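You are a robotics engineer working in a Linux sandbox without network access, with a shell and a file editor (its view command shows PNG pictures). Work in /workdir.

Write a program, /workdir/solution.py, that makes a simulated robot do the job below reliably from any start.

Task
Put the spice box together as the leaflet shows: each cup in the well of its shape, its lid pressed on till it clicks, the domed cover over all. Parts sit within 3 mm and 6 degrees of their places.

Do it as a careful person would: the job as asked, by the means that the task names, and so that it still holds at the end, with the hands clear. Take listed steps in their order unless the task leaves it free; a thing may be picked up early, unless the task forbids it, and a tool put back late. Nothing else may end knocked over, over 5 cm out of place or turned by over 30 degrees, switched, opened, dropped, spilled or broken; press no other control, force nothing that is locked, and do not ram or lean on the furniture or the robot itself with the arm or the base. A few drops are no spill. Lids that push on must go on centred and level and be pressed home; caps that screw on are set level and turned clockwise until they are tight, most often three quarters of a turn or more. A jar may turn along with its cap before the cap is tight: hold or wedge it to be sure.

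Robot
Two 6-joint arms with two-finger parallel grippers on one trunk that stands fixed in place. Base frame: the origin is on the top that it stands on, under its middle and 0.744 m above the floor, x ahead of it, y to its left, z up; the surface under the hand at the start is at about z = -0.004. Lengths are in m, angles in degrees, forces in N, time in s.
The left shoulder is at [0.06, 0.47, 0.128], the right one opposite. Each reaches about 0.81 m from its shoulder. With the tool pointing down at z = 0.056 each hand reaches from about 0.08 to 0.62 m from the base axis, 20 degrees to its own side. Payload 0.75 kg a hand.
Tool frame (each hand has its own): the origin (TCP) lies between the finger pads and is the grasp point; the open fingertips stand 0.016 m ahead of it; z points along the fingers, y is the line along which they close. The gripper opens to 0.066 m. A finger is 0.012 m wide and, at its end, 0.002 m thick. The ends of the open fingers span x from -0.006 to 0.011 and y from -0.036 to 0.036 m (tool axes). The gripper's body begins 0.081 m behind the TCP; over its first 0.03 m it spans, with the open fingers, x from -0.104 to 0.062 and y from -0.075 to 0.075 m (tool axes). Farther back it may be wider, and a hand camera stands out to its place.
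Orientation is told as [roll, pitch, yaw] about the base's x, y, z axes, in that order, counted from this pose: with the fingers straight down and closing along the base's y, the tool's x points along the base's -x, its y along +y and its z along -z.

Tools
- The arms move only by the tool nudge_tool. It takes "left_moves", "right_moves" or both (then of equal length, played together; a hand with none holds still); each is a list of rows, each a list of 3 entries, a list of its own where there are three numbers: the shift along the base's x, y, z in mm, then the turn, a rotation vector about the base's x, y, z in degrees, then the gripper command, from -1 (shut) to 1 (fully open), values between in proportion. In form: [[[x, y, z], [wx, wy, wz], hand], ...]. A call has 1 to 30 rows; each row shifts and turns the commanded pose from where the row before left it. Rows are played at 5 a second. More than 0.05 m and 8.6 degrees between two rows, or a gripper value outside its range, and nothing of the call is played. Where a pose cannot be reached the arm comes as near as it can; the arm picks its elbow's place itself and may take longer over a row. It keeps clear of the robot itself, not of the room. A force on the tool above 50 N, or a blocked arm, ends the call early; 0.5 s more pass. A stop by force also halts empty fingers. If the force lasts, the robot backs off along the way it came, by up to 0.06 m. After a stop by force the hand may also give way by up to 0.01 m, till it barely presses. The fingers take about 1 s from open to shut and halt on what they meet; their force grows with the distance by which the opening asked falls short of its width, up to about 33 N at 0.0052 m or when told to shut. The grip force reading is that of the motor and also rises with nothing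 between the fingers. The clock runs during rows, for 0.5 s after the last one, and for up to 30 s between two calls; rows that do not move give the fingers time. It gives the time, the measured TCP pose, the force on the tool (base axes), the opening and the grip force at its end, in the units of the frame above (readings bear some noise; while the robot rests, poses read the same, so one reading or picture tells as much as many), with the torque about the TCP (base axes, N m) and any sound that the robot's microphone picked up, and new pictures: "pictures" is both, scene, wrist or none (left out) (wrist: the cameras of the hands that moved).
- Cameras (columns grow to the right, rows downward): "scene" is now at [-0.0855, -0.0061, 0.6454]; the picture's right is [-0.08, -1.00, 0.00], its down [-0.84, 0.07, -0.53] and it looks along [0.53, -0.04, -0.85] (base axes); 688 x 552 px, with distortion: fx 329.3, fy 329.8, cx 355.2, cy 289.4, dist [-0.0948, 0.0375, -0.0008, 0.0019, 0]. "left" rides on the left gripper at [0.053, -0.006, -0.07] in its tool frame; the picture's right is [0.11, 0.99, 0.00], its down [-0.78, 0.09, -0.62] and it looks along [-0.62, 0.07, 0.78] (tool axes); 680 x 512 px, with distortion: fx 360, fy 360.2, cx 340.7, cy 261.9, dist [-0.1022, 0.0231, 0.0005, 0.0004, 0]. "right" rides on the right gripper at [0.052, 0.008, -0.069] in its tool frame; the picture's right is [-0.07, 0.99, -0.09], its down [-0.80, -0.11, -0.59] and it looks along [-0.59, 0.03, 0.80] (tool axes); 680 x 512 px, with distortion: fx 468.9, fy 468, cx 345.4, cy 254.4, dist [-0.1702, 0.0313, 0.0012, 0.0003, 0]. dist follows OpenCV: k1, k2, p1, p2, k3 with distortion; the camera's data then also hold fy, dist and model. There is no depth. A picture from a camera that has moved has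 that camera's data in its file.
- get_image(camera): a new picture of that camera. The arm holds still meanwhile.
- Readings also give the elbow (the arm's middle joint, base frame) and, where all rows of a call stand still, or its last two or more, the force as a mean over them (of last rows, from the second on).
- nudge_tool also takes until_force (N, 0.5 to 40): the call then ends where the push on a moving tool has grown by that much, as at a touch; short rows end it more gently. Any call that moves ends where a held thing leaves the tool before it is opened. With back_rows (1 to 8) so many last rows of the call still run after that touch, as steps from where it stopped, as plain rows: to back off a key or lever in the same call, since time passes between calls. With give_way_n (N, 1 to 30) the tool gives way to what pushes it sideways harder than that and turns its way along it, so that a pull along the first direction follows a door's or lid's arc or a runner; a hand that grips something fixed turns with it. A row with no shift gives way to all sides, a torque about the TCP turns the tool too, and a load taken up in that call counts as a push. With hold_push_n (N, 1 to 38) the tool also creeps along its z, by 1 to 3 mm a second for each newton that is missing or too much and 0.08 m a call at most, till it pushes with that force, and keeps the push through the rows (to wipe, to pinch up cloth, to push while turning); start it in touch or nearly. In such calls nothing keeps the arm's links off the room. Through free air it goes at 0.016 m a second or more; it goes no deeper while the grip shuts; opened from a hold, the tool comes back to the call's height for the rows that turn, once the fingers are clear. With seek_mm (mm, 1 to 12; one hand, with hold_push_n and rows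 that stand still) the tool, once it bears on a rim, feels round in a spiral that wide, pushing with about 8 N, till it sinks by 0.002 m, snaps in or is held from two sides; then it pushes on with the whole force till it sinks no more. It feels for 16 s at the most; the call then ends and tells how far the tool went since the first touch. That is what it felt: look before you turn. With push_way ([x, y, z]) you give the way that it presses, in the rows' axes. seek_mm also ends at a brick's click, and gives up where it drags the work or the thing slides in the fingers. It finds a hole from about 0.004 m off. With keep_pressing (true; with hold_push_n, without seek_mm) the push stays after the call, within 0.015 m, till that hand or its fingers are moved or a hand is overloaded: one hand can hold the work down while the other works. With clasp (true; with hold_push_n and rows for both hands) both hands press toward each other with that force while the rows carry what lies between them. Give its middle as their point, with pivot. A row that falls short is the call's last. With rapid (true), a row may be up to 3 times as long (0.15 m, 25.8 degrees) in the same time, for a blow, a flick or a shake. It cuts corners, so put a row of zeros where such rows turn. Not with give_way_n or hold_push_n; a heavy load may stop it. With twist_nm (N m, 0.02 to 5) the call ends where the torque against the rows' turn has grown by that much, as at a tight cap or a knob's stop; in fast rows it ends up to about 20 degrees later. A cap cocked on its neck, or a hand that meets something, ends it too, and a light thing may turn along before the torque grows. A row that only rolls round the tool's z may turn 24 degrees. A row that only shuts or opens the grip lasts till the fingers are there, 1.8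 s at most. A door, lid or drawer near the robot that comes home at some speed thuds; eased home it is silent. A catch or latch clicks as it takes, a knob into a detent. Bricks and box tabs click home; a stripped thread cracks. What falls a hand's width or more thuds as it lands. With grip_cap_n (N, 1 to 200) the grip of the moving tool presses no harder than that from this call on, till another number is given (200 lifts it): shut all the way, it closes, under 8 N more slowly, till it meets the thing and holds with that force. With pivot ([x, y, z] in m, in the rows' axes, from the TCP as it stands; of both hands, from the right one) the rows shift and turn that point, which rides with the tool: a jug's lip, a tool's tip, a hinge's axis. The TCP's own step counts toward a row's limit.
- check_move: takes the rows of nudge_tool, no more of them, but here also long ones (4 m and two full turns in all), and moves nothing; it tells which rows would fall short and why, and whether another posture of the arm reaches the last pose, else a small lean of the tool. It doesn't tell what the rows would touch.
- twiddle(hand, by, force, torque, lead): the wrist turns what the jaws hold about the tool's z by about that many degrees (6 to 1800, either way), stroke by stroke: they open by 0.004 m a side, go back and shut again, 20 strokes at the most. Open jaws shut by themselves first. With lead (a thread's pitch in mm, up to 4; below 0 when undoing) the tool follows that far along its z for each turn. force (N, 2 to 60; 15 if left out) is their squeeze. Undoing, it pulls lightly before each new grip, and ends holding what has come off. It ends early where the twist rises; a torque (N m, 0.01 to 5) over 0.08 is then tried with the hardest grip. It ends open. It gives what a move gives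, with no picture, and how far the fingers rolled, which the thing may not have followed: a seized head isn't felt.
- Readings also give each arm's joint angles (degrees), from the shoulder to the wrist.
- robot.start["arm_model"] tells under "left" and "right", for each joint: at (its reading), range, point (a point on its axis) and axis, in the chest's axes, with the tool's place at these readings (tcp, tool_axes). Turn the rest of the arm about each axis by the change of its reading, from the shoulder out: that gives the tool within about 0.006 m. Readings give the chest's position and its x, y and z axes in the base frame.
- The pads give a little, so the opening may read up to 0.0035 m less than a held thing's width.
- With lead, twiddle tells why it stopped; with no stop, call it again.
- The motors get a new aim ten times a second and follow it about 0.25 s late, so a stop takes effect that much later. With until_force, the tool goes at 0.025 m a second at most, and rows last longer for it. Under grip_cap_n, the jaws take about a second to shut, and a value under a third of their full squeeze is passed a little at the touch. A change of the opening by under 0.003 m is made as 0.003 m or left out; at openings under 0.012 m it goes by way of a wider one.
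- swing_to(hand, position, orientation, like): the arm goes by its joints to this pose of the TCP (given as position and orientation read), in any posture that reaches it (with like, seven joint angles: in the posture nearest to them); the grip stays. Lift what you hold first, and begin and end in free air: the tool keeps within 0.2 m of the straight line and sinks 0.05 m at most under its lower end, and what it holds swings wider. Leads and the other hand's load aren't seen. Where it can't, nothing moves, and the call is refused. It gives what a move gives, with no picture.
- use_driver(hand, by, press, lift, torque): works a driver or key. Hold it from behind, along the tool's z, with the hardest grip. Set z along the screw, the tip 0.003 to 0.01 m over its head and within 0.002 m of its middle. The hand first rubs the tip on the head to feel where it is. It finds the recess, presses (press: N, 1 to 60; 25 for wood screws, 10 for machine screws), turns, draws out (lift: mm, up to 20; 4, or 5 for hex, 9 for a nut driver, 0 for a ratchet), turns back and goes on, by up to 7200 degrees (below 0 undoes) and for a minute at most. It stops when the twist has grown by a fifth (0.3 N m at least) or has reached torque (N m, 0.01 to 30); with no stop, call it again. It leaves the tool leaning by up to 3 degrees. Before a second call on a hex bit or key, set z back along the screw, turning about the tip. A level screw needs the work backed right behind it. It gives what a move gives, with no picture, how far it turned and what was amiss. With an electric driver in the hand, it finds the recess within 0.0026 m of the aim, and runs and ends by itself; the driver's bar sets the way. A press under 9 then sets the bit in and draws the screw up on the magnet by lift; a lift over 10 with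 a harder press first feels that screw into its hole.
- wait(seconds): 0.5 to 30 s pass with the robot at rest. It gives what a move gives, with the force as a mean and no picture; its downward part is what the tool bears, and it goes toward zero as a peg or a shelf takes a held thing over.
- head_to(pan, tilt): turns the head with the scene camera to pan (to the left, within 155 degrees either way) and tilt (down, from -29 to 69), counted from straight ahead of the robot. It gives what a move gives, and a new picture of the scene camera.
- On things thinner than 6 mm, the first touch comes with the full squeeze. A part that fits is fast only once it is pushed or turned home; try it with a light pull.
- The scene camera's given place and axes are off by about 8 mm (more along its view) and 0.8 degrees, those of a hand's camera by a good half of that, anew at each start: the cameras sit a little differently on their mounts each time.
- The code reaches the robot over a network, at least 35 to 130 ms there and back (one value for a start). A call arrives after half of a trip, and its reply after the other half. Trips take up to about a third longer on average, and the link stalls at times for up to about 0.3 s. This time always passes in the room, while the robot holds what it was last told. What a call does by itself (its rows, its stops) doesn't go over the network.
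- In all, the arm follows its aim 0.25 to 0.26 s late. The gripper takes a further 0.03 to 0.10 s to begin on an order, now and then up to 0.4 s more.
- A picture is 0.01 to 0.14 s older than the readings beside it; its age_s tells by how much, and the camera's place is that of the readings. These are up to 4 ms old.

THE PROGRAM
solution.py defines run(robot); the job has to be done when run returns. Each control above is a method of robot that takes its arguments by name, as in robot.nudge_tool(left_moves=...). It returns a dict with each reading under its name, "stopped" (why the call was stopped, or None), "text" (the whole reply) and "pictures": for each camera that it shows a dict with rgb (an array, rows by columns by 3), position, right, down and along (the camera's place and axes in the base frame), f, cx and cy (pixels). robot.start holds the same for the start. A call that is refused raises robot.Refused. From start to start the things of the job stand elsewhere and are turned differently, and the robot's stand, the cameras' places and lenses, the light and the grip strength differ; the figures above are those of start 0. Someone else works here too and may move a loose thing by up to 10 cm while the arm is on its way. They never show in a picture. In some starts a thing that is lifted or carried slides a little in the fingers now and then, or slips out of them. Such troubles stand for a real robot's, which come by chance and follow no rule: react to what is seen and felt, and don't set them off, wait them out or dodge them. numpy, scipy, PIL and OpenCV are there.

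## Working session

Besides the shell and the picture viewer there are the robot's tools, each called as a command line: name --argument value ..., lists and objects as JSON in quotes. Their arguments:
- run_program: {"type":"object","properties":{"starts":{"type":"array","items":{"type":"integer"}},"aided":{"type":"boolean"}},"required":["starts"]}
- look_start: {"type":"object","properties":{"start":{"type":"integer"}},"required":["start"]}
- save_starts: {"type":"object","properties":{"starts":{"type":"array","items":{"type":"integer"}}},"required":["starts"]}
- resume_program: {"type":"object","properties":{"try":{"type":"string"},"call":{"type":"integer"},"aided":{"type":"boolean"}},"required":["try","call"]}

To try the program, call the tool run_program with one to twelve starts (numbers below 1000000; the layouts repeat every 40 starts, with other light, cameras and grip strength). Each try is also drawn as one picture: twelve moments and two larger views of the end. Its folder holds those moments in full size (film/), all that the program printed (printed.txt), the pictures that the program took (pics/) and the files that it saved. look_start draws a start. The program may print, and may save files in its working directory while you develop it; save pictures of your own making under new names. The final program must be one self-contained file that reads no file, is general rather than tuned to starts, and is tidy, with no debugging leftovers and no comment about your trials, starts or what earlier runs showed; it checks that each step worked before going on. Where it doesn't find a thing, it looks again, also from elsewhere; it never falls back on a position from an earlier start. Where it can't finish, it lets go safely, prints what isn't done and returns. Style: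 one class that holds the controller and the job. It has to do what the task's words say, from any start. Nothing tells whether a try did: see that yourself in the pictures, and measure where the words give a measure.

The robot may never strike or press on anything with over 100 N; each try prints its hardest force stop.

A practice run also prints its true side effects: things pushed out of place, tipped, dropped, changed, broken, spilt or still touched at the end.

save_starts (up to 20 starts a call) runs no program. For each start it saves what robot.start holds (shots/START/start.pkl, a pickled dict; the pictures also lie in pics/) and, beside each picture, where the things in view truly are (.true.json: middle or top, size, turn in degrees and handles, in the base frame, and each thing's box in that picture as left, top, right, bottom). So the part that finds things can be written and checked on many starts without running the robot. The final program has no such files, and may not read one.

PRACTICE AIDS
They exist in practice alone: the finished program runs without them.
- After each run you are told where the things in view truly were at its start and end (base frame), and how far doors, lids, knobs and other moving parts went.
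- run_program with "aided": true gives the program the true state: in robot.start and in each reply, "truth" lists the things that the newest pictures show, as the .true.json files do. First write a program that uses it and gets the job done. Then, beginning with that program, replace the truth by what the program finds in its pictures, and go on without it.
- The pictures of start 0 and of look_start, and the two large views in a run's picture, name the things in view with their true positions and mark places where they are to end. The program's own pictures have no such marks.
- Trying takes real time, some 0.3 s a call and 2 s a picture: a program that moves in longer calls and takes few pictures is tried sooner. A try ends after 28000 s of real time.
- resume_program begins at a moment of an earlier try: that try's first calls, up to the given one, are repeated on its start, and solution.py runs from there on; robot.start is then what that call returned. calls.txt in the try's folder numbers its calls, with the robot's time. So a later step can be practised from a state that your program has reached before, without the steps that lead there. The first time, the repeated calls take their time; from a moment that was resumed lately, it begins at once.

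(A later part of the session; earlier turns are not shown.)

View /tmp/m.png

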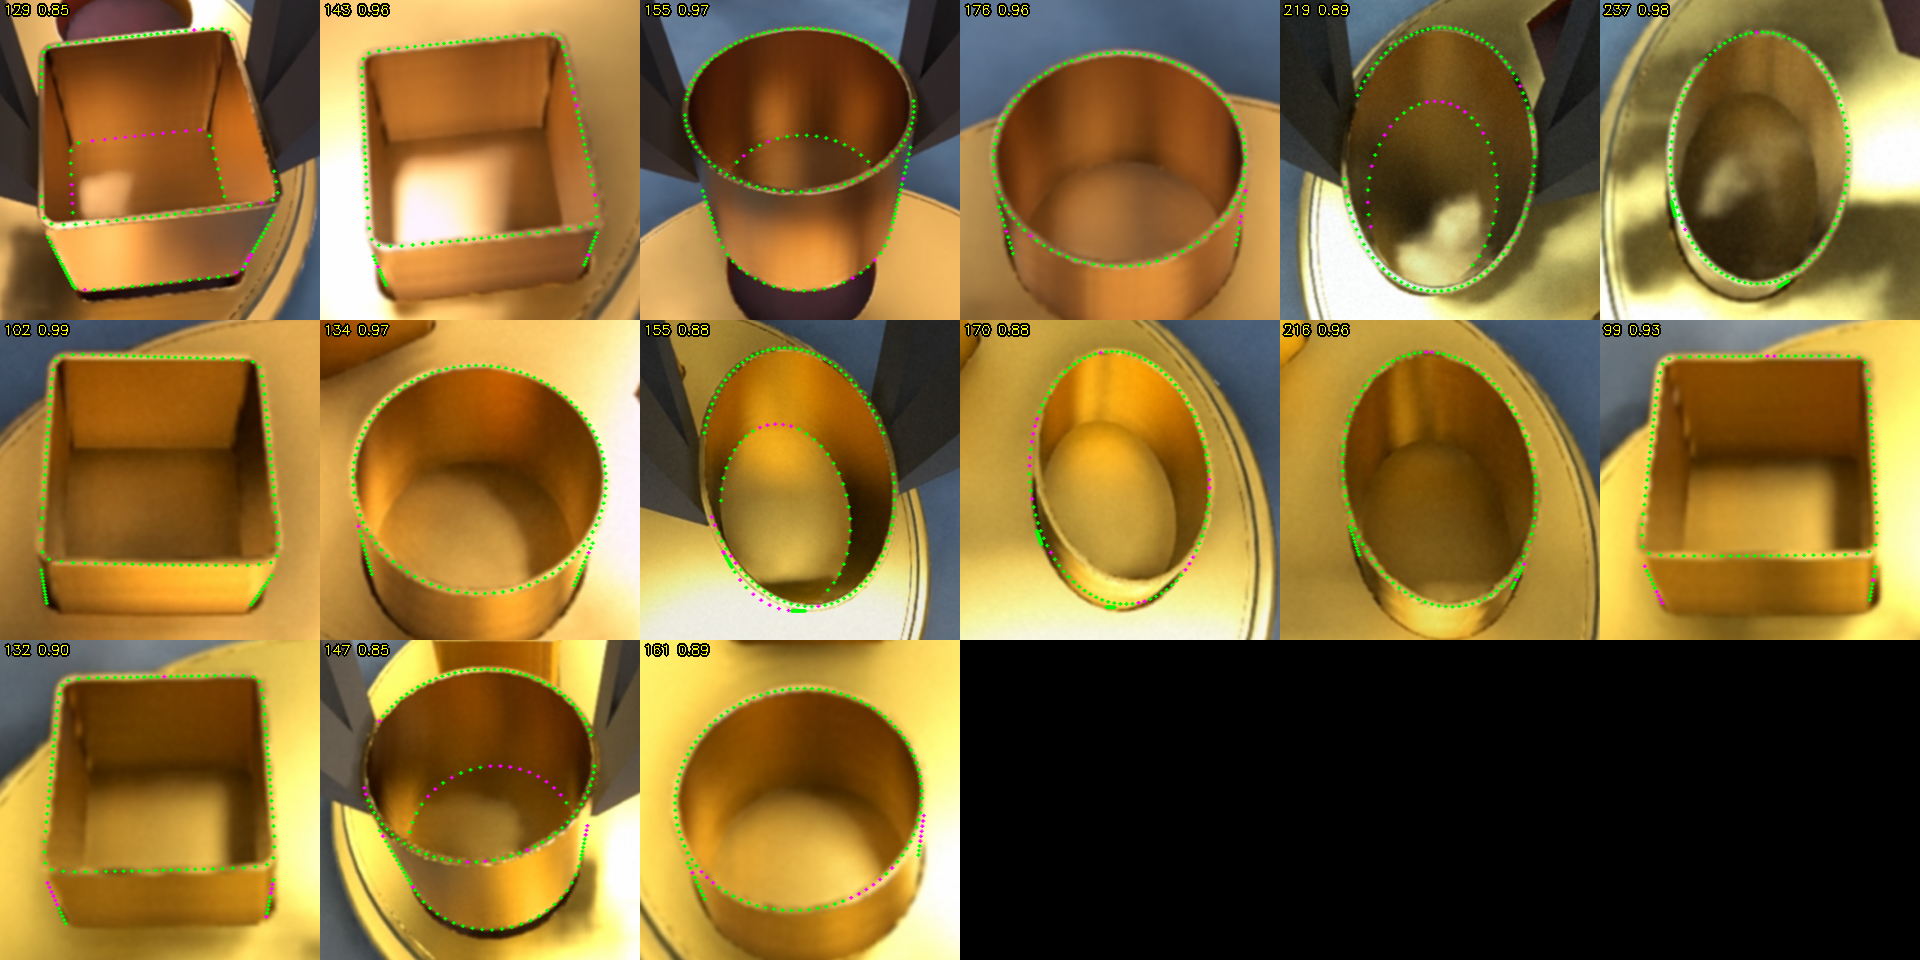

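```bash
cd /workdir && ls && ls src dev && wc -l src/*.py && cat dev/mk.sh && cat src/1_head.py src/2_init.py
```

```text
__pycache__
dev
pics
runs
shots
solution.py
src
start0
dev:
a10.py
a2.py
a3.py
a4.py
a5.py
a6.py
a7.py
a8.py
a9.py
b0.py
c1.py
c2.py
c3.py
c4.py
c5.py
cal.pkl
cal2.pkl
e1.py
e2.py
fits.pkl
g1.py
g2.py
g3.py
g4.py
g5.py
g6.py
g7.py
g8.py
h1.py
mk.sh
mont.py
off.py
s1.py
s2.py
show.py
trace.txt
truth.py
v0.py
wrap.py
x1.py
x2.py
x3.py
x4.py
x5.py
xlib.py

src:
1_head.py
2_init.py
3_move.py
4_plan.py
5_see.py
6_find.py
7_choose.py
8_job.py
  255 src/1_head.py
   51 src/2_init.py
   95 src/3_move.py
  113 src/4_plan.py
  184 src/5_see.py
  216 src/6_find.py
   74 src/7_choose.py
  165 src/8_job.py
 1153 total
#!/bin/bash
# mk.sh [extra.py] : development build;  mk.sh final : plain build
cd /workdir; cat src/[0-8]_*.py > solution.py
[ "$1" = final ] && exit
echo "TRACE='$(cat dev/trace.txt)'" >> solution.py
cat dev/wrap.py >> solution.py
if [ -n "$1" ]; then cat dev/$1 >> solution.py; else echo "def extra(job): pass" >> solution.py; fi
python3 -m py_compile solution.py
"""Put the spice box together: cups into their wells, lids pressed on, the cover over all.

Lengths are in mm and angles in degrees. A pose is a 4x4 matrix, in the robot's base frame
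unless said otherwise. A part's own frame has its origin under its middle and z up.
"""
import itertools
import math
from collections import namedtuple
from types import SimpleNamespace

import cv2
import numpy as np
from numpy.linalg import inv, norm
from scipy.optimize import least_squares
from scipy.spatial import ConvexHull

# The arms: base yaw, shoulder, elbow, forearm roll, wrist pitch, wrist roll.
SHOULDERS = {"left": np.array([60., 470., 128.]), "right": np.array([60., -470., 128.])}
UPPER_ARM, FOREARM, HAND = 305.94, 300., 199.7
JOINT_MIN = np.array([-150., -70., 18., -110., 15., -168.])
JOINT_MAX = np.array([150., 78., 160., 110., 121., 168.])
FRICTION = np.array([.28, .7, .42, .1, .12, .3])  # how far a joint trails its command
SOFTNESS = np.array([.6, .185, .215, 1.2, .9, 2.])  # how far it gives way per N m
PARKED = np.array([0., -25., 120., 0., 85., 0.])
DOWN = np.diag([-1., 1., -1., 1.])  # the tool with its fingers straight down
PINCH = np.array([4., 0., 9.])  # where the fingers hold a part, in the tool's frame
OPEN = 66.
HAND_BALLS = np.array(  # x, y, z, radius: the gripper's body, its camera and the wrist
    [(x, y, -97, 16) for x in (-90, -55, -20, 15, 50) for y in (-62, -31, 0, 31, 62)]
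    + [(66, -14, -76, 22), (66, 14, -76, 22), (-95, 0, -135, 34), (0, 0, -140, 45),
       (0, 0, -200, 45)], float)

# The parts at their usual size. A shape: half length, half width, corners, greatest radius,
# the turn that repeats it and the turn between two ways to grip it.
Shape = namedtuple("Shape", "length width corners radius repeat grip_step")
SHAPES = {"square": Shape(17.1, 17.1, 4, 23.2, 90, 90), "round": Shape(19.95, 19.95, 0, 20, 15, 15),
          "oval": Shape(22.3, 15.6, 0, 22.3, 180, 90), "hexagonal": Shape(18.5, 18.5, 6, 21.3, 60, 60)}
WELLS = {"square": (1, 1, 0), "round": (-1, 1, 0), "oval": (1, -1, 45), "hexagonal": (-1, -1, 0)}
WELL_PITCH, WELL_PLAY, WELL_FLOOR = 32.3, .9, 5.
HEIGHTS = {"base": 16., "cup": 34.05, "lid": 19.7, "cover": 97.}
WALL, PLUG, PLATE = 1.2, 4., 6.5
BASE_PROFILE = [(77.8, 0.), (79.5, 1.5), (79.5, 6.9), (78.5, 8.8)]
PLATE_PROFILE = [(74.5, 8.8), (74.5, 16.)]
DOME_PROFILE = [(78., .5), (77.9, 43.8), (73.7, 51.2), (69.6, 55.6), (64., 59.6), (50., 63.5),
                (25., 68.5)]
COVER_KNOB = [(9.3, 79.6), (11.3, 82.1), (11.4, 92.1), (10.3, 94.8), (8.4, 96.6)]
LID_KNOB = [(5.9, 9.9), (6.8, 11.5), (6.8, 17.3), (6.3, 18.6), (5.2, 19.6)]

# How high a part is gripped, how far over its seat it is brought, and how deep it goes in.
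Handling = namedtuple("Handling", "grip hover entry")
HANDLING = {"cup": Handling(25., 46., 11.), "lid": Handling(15.5, 40., 4.),
            "cover": Handling(84., 62., 7.2)}
LEANS = np.array([0., -12., 12., -24., 24.])
TURNS = np.arange(0, 360, 15)
GAPE = 14.  # how much wider than a part the fingers open
RELAY_EFFORT = 4.
RIM_DROP, RIM_INSET, FLOOR_Z, FLOOR_IN = .28, .6, 1.2, 1.2
PLAIN, HOLE, FACE, RIM = range(4)  # edges: any, darker inside, redder inside, a thin bright bead
ROUND = np.arange(48) * np.pi / 24


class Trouble(Exception):
    """A step did not work out and has to be looked at again."""


def pose(shift=(0, 0, 0), turn=(0, 0, 0)):
    result = np.eye(4)
    result[:3, :3] = cv2.Rodrigues(np.radians(np.array(turn, float)))[0]
    result[:3, 3] = shift
    return result


def turn_of(frame):
    return np.degrees(cv2.Rodrigues(frame[:3, :3].copy())[0].ravel())


def yaw_of(frame):
    return math.degrees(math.atan2(frame[1, 0], frame[0, 0]))


def tilt_of(frame):
    return math.degrees(math.acos(np.clip(frame[2, 2], -1, 1)))


def apply(frame, points):
    return points @ frame[:3, :3].T + frame[:3, 3]


def raised(frame, height):
    return pose((0, 0, height)) @ frame


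def spin(angle):
    return pose(turn=(0, 0, angle))


def upright(frame):
    return pose(frame[:3, 3], (0, 0, yaw_of(frame)))


def between(start, end, share):
    result = pose(turn=turn_of(end @ inv(start)) * share) @ start
    result[:3, 3] = start[:3, 3] + (end[:3, 3] - start[:3, 3]) * share
    return result


def unit(vectors):
    return vectors / np.maximum(norm(vectors, axis=-1, keepdims=True), 1e-9)


def link_frames(shoulder, joints):
    """The frames at the six joints and, last, the tool's."""
    frames = [pose(shoulder, (0, 0, joints[0]))]
    for length, axis, angle in zip((0, UPPER_ARM, FOREARM, 0, 0), (1, 1, 2, 1, 2), joints[1:]):
        frames.append(frames[-1] @ pose((0, 0, length), np.eye(3)[axis] * angle))
    return frames + [frames[-1] @ pose((0, 0, HAND))]


def forward(shoulder, joints):
    return link_frames(shoulder, joints)[-1]


def inverse(shoulder, tool):
    """Joint angles for a tool pose; out of reach, the elbow comes out straight."""
    x, y, z = tool[:3, 3] - HAND * tool[:3, 2] - shoulder
    cosine = (x * x + y * y + z * z - UPPER_ARM ** 2 - FOREARM ** 2) / (2 * UPPER_ARM * FOREARM)
    elbow = math.acos(max(-1., min(1., cosine)))
    lean = math.atan2(FOREARM * math.sin(elbow), UPPER_ARM + FOREARM * math.cos(elbow))
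    arm = np.degrees([math.atan2(y, x), math.atan2(math.hypot(x, y), z) - lean, elbow])
    wrist = (pose(turn=(0, 0, arm[0])) @ pose(turn=(0, arm[1] + arm[2], 0))).T @ tool
    rolls = np.degrees([math.atan2(wrist[1, 2], wrist[0, 2]), math.atan2(wrist[2, 1], -wrist[2, 0])])
    return np.array([*arm, rolls[0], tilt_of(wrist), rolls[1]])


def sag(joints):
    """What has to be added to the joints' command to bear the arm's own weight."""
    upper, fore, roll, pitch = np.radians([joints[1], joints[1] + joints[2], joints[3], joints[4]])
    sin, cos = math.sin, math.cos
    out = sin(fore) * cos(pitch) + cos(fore) * sin(pitch) * cos(roll)
    return np.array([0, -.78 * sin(upper) - .5 * sin(fore) - .08 * out, -.6 * sin(fore) - .1 * out,
                     .69 * sin(fore) * sin(pitch) * sin(roll),
                     -.43 * (cos(fore) * sin(pitch) + sin(fore) * cos(pitch) * cos(roll)), 0])


def tool_at(place, yaw, lean, point=PINCH):
    """The tool pose that brings a point of the tool to a place; lean > 0 lowers the camera."""
    return pose(place, (0, 0, yaw)) @ pose(turn=(0, -lean, 0)) @ DOWN @ pose(-point)


def ring(radius, height):
    return np.c_[radius * np.cos(ROUND), radius * np.sin(ROUND), np.full(len(ROUND), height)]


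def outline(shape, height, grow=0.):
    """Points round an ellipse, or round a polygon with blunt corners and a flat toward y."""
    length, width, corners, radius, _, _ = SHAPES[shape]
    if not corners:
        return ring(1, height) * (length + grow, width + grow, 1)
    half = np.pi / corners
    off_flat = (ROUND - np.pi / 2 + half) % (2 * half) - half
    return ring(np.minimum((width + grow) / np.cos(off_flat), radius + grow), height)


def solid(*point_sets):
    """The convex body round some points: its corners and the planes of its faces."""
    hull = ConvexHull(np.vstack(point_sets))
    return SimpleNamespace(points=hull.points[hull.vertices],
                           planes=np.unique(hull.equations.round(4), axis=0))


def turned(profile):
    return solid(*(ring(*step) for step in profile))


def well_pose(shape, scale=1.):
    x, y, yaw = WELLS[shape]
    return pose(np.array([x * WELL_PITCH, y * WELL_PITCH, WELL_FLOOR]) * scale, (0, 0, yaw))


def make_part(kind, shape=None):
    """A part's model: convex solids, those whose outline shows, loops of edges, and openings."""
    top, mouths = HEIGHTS[kind], []
    if kind == "base":
        solids = [turned(BASE_PROFILE), turned(PLATE_PROFILE)]
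        outlined = [turned(BASE_PROFILE + PLATE_PROFILE)]
        loops = [(apply(well_pose(well), outline(well, top - WELL_FLOOR, WELL_PLAY)), HOLE)
                 for well in WELLS]
    elif kind == "cup":
        solids = outlined = [solid(outline(shape, 0), outline(shape, top))]
        mouths = [solid(outline(shape, top - 1, -2 * WALL), outline(shape, top, -2 * WALL))]
        loops = [(outline(shape, top - RIM_DROP, -RIM_INSET), RIM), (outline(shape, FLOOR_Z, -FLOOR_IN), PLAIN)]
    elif kind == "lid":
        solids = [solid(outline(shape, PLUG), outline(shape, PLATE)), turned(LID_KNOB)]
        outlined = solids[1:]
        loops = [(ring(*LID_KNOB[-1])[::2], PLAIN), (outline(shape, PLATE, .2), FACE)]
    else:
        solids = outlined = [turned(DOME_PROFILE), turned(COVER_KNOB)]
        loops = [(ring(*COVER_KNOB[-1]), PLAIN)]
    return SimpleNamespace(
        name=f"{shape} {kind}" if shape else kind, kind=kind, shape=shape, solids=solids,
        outlined=outlined, loops=loops, mouths=mouths, pose=None, seated=False, on_base=None,
        repeat=360 if kind == "base" else SHAPES[shape or "round"].repeat)


FINGER = solid([(x, y, 16) for x in (-1, 9.5) for y in (0, 2.5)],
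               [(x, y, -42) for x in (-16, 20) for y in (0, 26)],
               [(x, y, -62) for x in (-22, 24) for y in (0, 36)])


def to_pixels(view, points):
    local = apply(inv(view.pose), points)
    depth = np.maximum(local[..., 2], 1.)
    x, y = local[..., 0] / depth, local[..., 1] / depth
    square = np.minimum(x * x + y * y, 3.)
    k1, k2, p1, p2, k3 = view.distortion
    radial = 1 + square * (k1 + square * (k2 + square * k3))
    bent = [x * radial + 2 * p1 * x * y + p2 * (square + 2 * x * x),
            y * radial + 2 * p2 * x * y + p1 * (square + 2 * y * y)]
    return np.stack(bent, -1) * view.focal + view.centre


def to_plane(view, pixels, offset, normal=(0, 0, 1)):
    """Where the rays through some pixels meet the plane normal . x = offset."""
    bent = ((np.asarray(pixels, float) - view.centre) / view.focal).reshape(-1, 1, 2)
    flat = cv2.undistortPoints(bent, np.eye(3), view.distortion)[:, 0]
    rays = np.c_[flat, np.ones(len(flat))] @ view.pose[:3, :3].T
    eye = view.pose[:3, 3]
    return eye + rays * ((offset - eye @ normal) / (rays @ normal))[:, None]


def sample(image, pixels):
    return cv2.remap(image, pixels.astype(np.float32), None, cv2.INTER_LINEAR)


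def hidden(points, eye, planes, grow):
    """Which points a convex solid, grown a little, hides from the eye (all in its frame)."""
    outside = points @ planes[:, :3].T + planes[:, 3] - grow
    slope = (eye - points) @ planes[:, :3].T + 1e-9
    crossing = -outside / slope
    enter = np.where(slope < 0, crossing, 0).max(1)
    leave = np.where(slope > 0, crossing, 1).min(1)
    return np.maximum(enter, 0) < np.minimum(leave, 1)


def silhouette(points, pixels, spacing):
    """Evenly spaced points, with their tangents, on the outline of a convex solid."""
    corners = points[cv2.convexHull(pixels.astype(np.float32), returnPoints=False).ravel()]
    sides = np.roll(corners, -1, 0) - corners
    begins = np.r_[0, np.cumsum(norm(sides, axis=1))]
    along = np.arange(spacing / 2, begins[-1], spacing)
    index = np.searchsorted(begins, along) - 1
    tangents = unit(sides[index])
    return corners[index] + tangents * (along - begins[index])[:, None], tangents


class SpiceBoxJob:
    """The controller and the job."""

    def __init__(self, robot):
        self.robot = robot
        self.reading = robot.start
        self.scale, self.table = 1., -4.
        self.head_error = np.eye(4)
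        self.base, self.cover = make_part("base"), make_part("cover")
        self.cups = {shape: make_part("cup", shape) for shape in SHAPES}
        self.lids = {shape: make_part("lid", shape) for shape in SHAPES}
        self.parts = [self.base, *self.cups.values(), *self.lids.values(), self.cover]
        self.leaflet = self.table_edges = self.grey = self.blue = None
        self.strays, self.base_is_rough = [], False
        self.arms = []
        for side, shoulder in SHOULDERS.items():
            arm = SimpleNamespace(side=side, shoulder=shoulder, offsets=np.zeros(6),
                                  mount_error=np.eye(4), grip=1., held=None, in_hand=None,
                                  bias=np.zeros(6), push=0.)
            arm.command = self.joints(arm)
            camera = self.camera_pose(robot.start["pictures"][side])
            arm.mount = inv(self.read_pose(arm)) @ camera
            self.arms.append(arm)

    # ---- Readings

    def read_pose(self, arm):
        roll, pitch, yaw = self.reading[arm.side + "_orientation"]
        place = np.array(self.reading[arm.side + "_position"]) * 1000
        return pose(place, (0, 0, yaw)) @ pose(turn=(0, pitch, 0)) @ pose(turn=(roll, 0, 0)) @ DOWN

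    def joints(self, arm):
        """The true joint angles: those read, corrected by the calibration."""
        return inverse(SHOULDERS[arm.side], self.read_pose(arm)) + arm.offsets

    def tool(self, arm):
        return forward(arm.shoulder, self.joints(arm))

    def opening(self, arm):
        return self.reading[arm.side + "_grip_width"] * 1000

    def holder(self, part):
        return next((arm for arm in self.arms if arm.held is part), None)

    @staticmethod
    def camera_pose(picture):
        left, _, right = np.linalg.svd(np.array([picture[k] for k in ("right", "down", "along")]).T)
        result = pose(np.array(picture["position"]) * 1000)
        result[:3, :3] = left @ right
        return result
```

```bash
cd /workdir && cat src/3_move.py src/4_plan.py
```

```text
    # ---- Moving

    def play(self, arm, commands):
        """Send a list of joint commands as rows of shifts and turns. Returns the sounds heard."""
        rows, last = [], forward(SHOULDERS[arm.side], arm.command)
        for command in commands:
            goal = forward(SHOULDERS[arm.side], command)
            shift, turn = goal[:3, 3] - last[:3, 3], turn_of(goal @ inv(last))
            count = 1 + int(max(norm(shift) / 48, norm(turn) / 8.3))
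            rows += [[(shift / count).tolist(), (turn / count).tolist(), arm.grip]] * count
            last, arm.command = goal, command
        heard = ""
        for first in range(0, len(rows), 30):
            self.reading = self.robot.nudge_tool(**{arm.side + "_moves": rows[first:first + 30]})
            heard += self.reading["text"]
            if self.reading["stopped"]:
                arm.command = self.joints(arm) - arm.offsets
                raise Trouble(self.reading["stopped"])
        return heard

    def follow(self, arm, path, pushes=None):
        """Go through true joint angles, leading the soft joints by their sag and friction.

        pushes: for each of them, the force in N with which the tool is to press down.
        """
        last = self.joints(arm)
        lead = np.clip(arm.command + arm.offsets - last - sag(last) - arm.bias, -FRICTION, FRICTION)
        commands = []
        for joints, push in zip(path, itertools.repeat(0.) if pushes is None else pushes):
            moving = abs(joints - last) > .06
            lead = np.where(moving, np.sign(joints - last) * FRICTION, lead)
            last = np.where(moving, joints, last)
            command = joints - arm.offsets + sag(joints) + arm.bias + lead
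            if push:
                *frames, tool = link_frames(arm.shoulder, joints)
                levers = [np.cross(frame[:3, axis], apply(tool, PINCH) - frame[:3, 3])[2]
                          for frame, axis in zip(frames, (2, 1, 1, 2, 1, 2))]
                command -= SOFTNESS * np.array(levers) / 1000 * push
            commands.append(command)
            arm.push = push
        return self.play(arm, commands + commands[-1:])

    def line(self, arm, start, goal, step):
        """Joint angles along a straight line of the tool."""
        length = max(norm(goal[:3, 3] - start[:3, 3]), 3 * norm(turn_of(goal @ inv(start))))
        shares = np.linspace(0, 1, 2 + int(length / step))[1:]
        return [inverse(arm.shoulder, between(start, goal, share)) for share in shares]

    def slide(self, arm, goal, step=8.):
        self.follow(arm, self.line(arm, self.tool(arm), goal, step))

    def settle(self, arm, goal, sideways=.7, upward=2., tries=4):
        """Go straight to a pose in free air and correct until the readings are close to it."""
        for _ in range(tries):
            self.slide(arm, goal, 5.)
            miss = apply(self.tool(arm), PINCH) - apply(goal, PINCH)
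            if norm(miss[:2]) < sideways and abs(miss[2]) < upward:
                break
            arm.bias += .4 * np.clip(inverse(arm.shoulder, goal) - self.joints(arm), -.5, .5)

    def set_grip(self, arm, opening):
        arm.grip = float(np.clip((opening - 33) / 33, -1, 1))
        self.play(arm, [arm.command] * 3)

    def travel(self, arm, goal):
        """Go to a tool pose round the things in the way, with the other arm parked."""
        for other in self.arms:
            if other is not arm:
                self.park(other)
        arm.bias = np.zeros(6)
        self.follow(arm, self.route(arm, goal))

    def park(self, arm):
        if abs(self.joints(arm) - PARKED).max() > 8:
            arm.bias = np.zeros(6)
            self.follow(arm, self.route(arm, forward(arm.shoulder, PARKED)))
            self.synchronise(arm)

    def synchronise(self, arm):
        """Make the robot's commanded pose equal to the one tracked here."""
        tool = forward(SHOULDERS[arm.side], arm.command)
        turn = tool @ DOWN
        angles = np.degrees([math.atan2(turn[2, 1], turn[2, 2]), -math.asin(turn[2, 0])])
        self.reading = self.robot.swing_to(
            hand=arm.side, position=(tool[:3, 3] / 1000).tolist(),
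            orientation=[*angles.tolist(), yaw_of(turn)],
            like=list(self.reading[arm.side + "_joint angles"]))

    def fold_arms(self):
        """Draw both hands straight back toward their shoulders and out of the scene's view."""
        for arm in sorted(self.arms, key=lambda arm: -self.joints(arm)[2]):
            start = self.joints(arm)
            self.follow(arm, self.sweep(arm, [start, np.r_[start[0], PARKED[1:5], start[5]], PARKED]))
            self.synchronise(arm)

    # ---- Planning

    def posts(self, skip=()):
        """What stands on the table, as upright cylinders: x, y, radius, top."""
        found = [(0, 0, 58, 45), (0, 0, 36, 900), (-40, 0, 36, 900)]
        found += [(*spot[:2], 30, self.table + 45) for spot in self.strays]
        held = [arm.held for arm in self.arms]
        for part in self.parts:
            if part.pose is None or any(part is other for other in (*skip, *held)):
                continue
            steps = {"base": [(81, 16)], "cup": [(23, 35)], "lid": [(23, 6), (7, 20)],
                     "cover": [(80, 56), (62, 70), (13, 97)]}[part.kind]
            found += [(*part.pose[:2, 3], radius * self.scale, part.pose[2, 3] + top * self.scale)
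                      for radius, top in steps]
        return np.array(found, float)

    def room(self, balls, posts):
        """The least distance of some balls from the posts, the leaflet and the wall behind."""
        aside = norm(balls[:, None, :2] - posts[:, :2], axis=2) - posts[:, 2]
        gaps = [np.maximum(aside, balls[:, 2:3] - posts[:, 3]).min(1)]
        gaps += [-(balls[:, :2] @ edge[:2] + edge[2]) for edge in self.table_edges if edge[0] > .8]
        if self.leaflet:
            x, y, z = apply(inv(self.leaflet.pose), balls[:, :3]).T
            gaps.append(np.maximum.reduce([-x, abs(y) - self.leaflet.half, z - 310]))
        return (np.min(gaps, 0) - balls[:, 3]).min()

    def clearance(self, arm, joints, posts, finger_posts, opening=OPEN):
        """The room round the arm's body and round its fingers; -100 where it cannot reach."""
        if (joints < JOINT_MIN).any() or (joints > JOINT_MAX).any():
            return -100., -100.
        frames = link_frames(arm.shoulder, joints)
        tool = frames[-1]
        forearm = np.linspace(frames[2][:3, 3], frames[3][:3, 3], 5)
        hand = np.c_[apply(tool, HAND_BALLS[:, :3]), HAND_BALLS[:, 3]]
        body = np.vstack([hand, np.c_[forearm, np.full(5, 40.)]])
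        mount = np.array([[*arm.shoulder[:2], 85, 190], [-40, arm.shoulder[1], 110, 80]])
        fingers = np.array([(x, sign * (opening / 2 + radius), z, radius) for sign in (1, -1)
                            for x, z, radius in ((0, 14, 2), (8, 14, 2), (3, 0, 5), (3, -18, 10),
                                                 (2, -45, 18))], float)
        fingers[:, :3] = apply(tool, fingers[:, :3])
        return (min(self.room(body, posts), self.room(hand, mount),
                    (body[:, 2] - body[:, 3]).min() - self.table),
                self.room(fingers, finger_posts))

    def effort(self, arm, tool, posts, finger_posts, opening=OPEN, finger_room=2.):
        """How awkward a tool pose is for an arm; infinite if it is out of reach or too tight."""
        joints = inverse(arm.shoulder, tool)
        body, fingers = self.clearance(arm, joints, posts, finger_posts, opening)
        limit = np.minimum(joints - JOINT_MIN, JOINT_MAX - joints)
        if body < 8 or fingers < finger_room or limit.min() < 3:
            return math.inf
        return (max(0, 35 - body) / 12) ** 2 + (max(0, finger_room + 6 - fingers) / 5) ** 2 + (
            (np.maximum(0, 20 - limit) / 12) ** 2).sum() + (joints[5] / 250) ** 2

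    def sweep(self, arm, corners):
        """Joint angles, a row apart, through some postures, with a gentle start and stop."""
        dense = np.vstack([np.linspace(a, b, 8) for a, b in zip(corners, corners[1:])])
        tools = [forward(arm.shoulder, joints) for joints in dense]
        rows = np.cumsum([0] + [max(norm(b[:3, 3] - a[:3, 3]) / 34, norm(turn_of(b @ inv(a))) / 7)
                                for a, b in zip(tools, tools[1:])])
        index = np.arange(int(rows[-1]) + 4)
        pace = np.cumsum(np.minimum(1, np.minimum(index + 1, index[::-1] + 1) / 4))
        return np.array([np.interp(pace / pace[-1] * rows[-1], rows, joint) for joint in dense.T]).T

    def route(self, arm, goal):
        """The shortest way with room, among ways that rise and draw in by various amounts."""
        posts = self.posts()

        def room(joints):
            least = min(self.clearance(arm, joints, posts, posts, self.opening(arm)))
            if arm.held:
                frame = forward(arm.shoulder, joints) @ arm.in_hand
                points = apply(frame, arm.held.solids[0].points * self.scale)
                least = min(least, self.room(np.c_[points, np.zeros(len(points))], posts),
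                            points[:, 2].min() - self.table)
            return min(least, forward(arm.shoulder, joints)[2, 3] - 18 - self.table)

        def detour(tool, height, share):
            result = tool.copy()
            out = tool[:2, 3] - arm.shoulder[:2]
            result[:2, 3] = arm.shoulder[:2] + out + (unit(out) * 290 - out) * share
            result[2, 3] = max(tool[2, 3], self.table + height)
            return np.clip(inverse(arm.shoulder, result), JOINT_MIN, JOINT_MAX)

        ends = self.tool(arm), goal
        first, last = (inverse(arm.shoulder, tool) for tool in ends)
        best, best_margin = None, -math.inf
        for height, share in ((0, 0), (100, 0), (100, .3), (150, 0), (150, .3), (150, .6), (200, 0),
                              (200, .3), (200, .6), (200, 1), (260, .5)):
            path = self.sweep(arm, [first, *(detour(tool, height, share) for tool in ends), last])
            rooms = np.array([room(joints) for joints in path])
            index = np.arange(len(path))
            wanted = np.minimum(22, np.minimum(room(first) + index, room(last) + index[::-1]) - 3)
            margin = (rooms - wanted).min()
            if margin > best_margin:
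                best, best_margin = path, margin
            if margin >= 0:
                break
        if best_margin < -16:
            raise Trouble(f"no free way for the {arm.side} arm")
        return best

    def viewpoints(self, arm, point, distances, leans):
        """Tool poses from which an arm's camera sees a point clear of the fingers, easiest first."""
        posts, found = self.posts(), []
        eye = (arm.mount @ arm.mount_error)[:3, 3]
        for yaw, lean, distance in itertools.product(range(0, 360, 20), leans, distances):
            tool = tool_at(point, yaw, lean, eye + distance * unit(np.array([-.45, 0, 1])))
            effort = self.effort(arm, tool, posts, posts, finger_room=22.)
            if effort < 4:
                found.append((effort + abs(lean - leans[0]) / 20 + distance / distances[0], tool))
        return sorted(found, key=lambda entry: entry[0])
```

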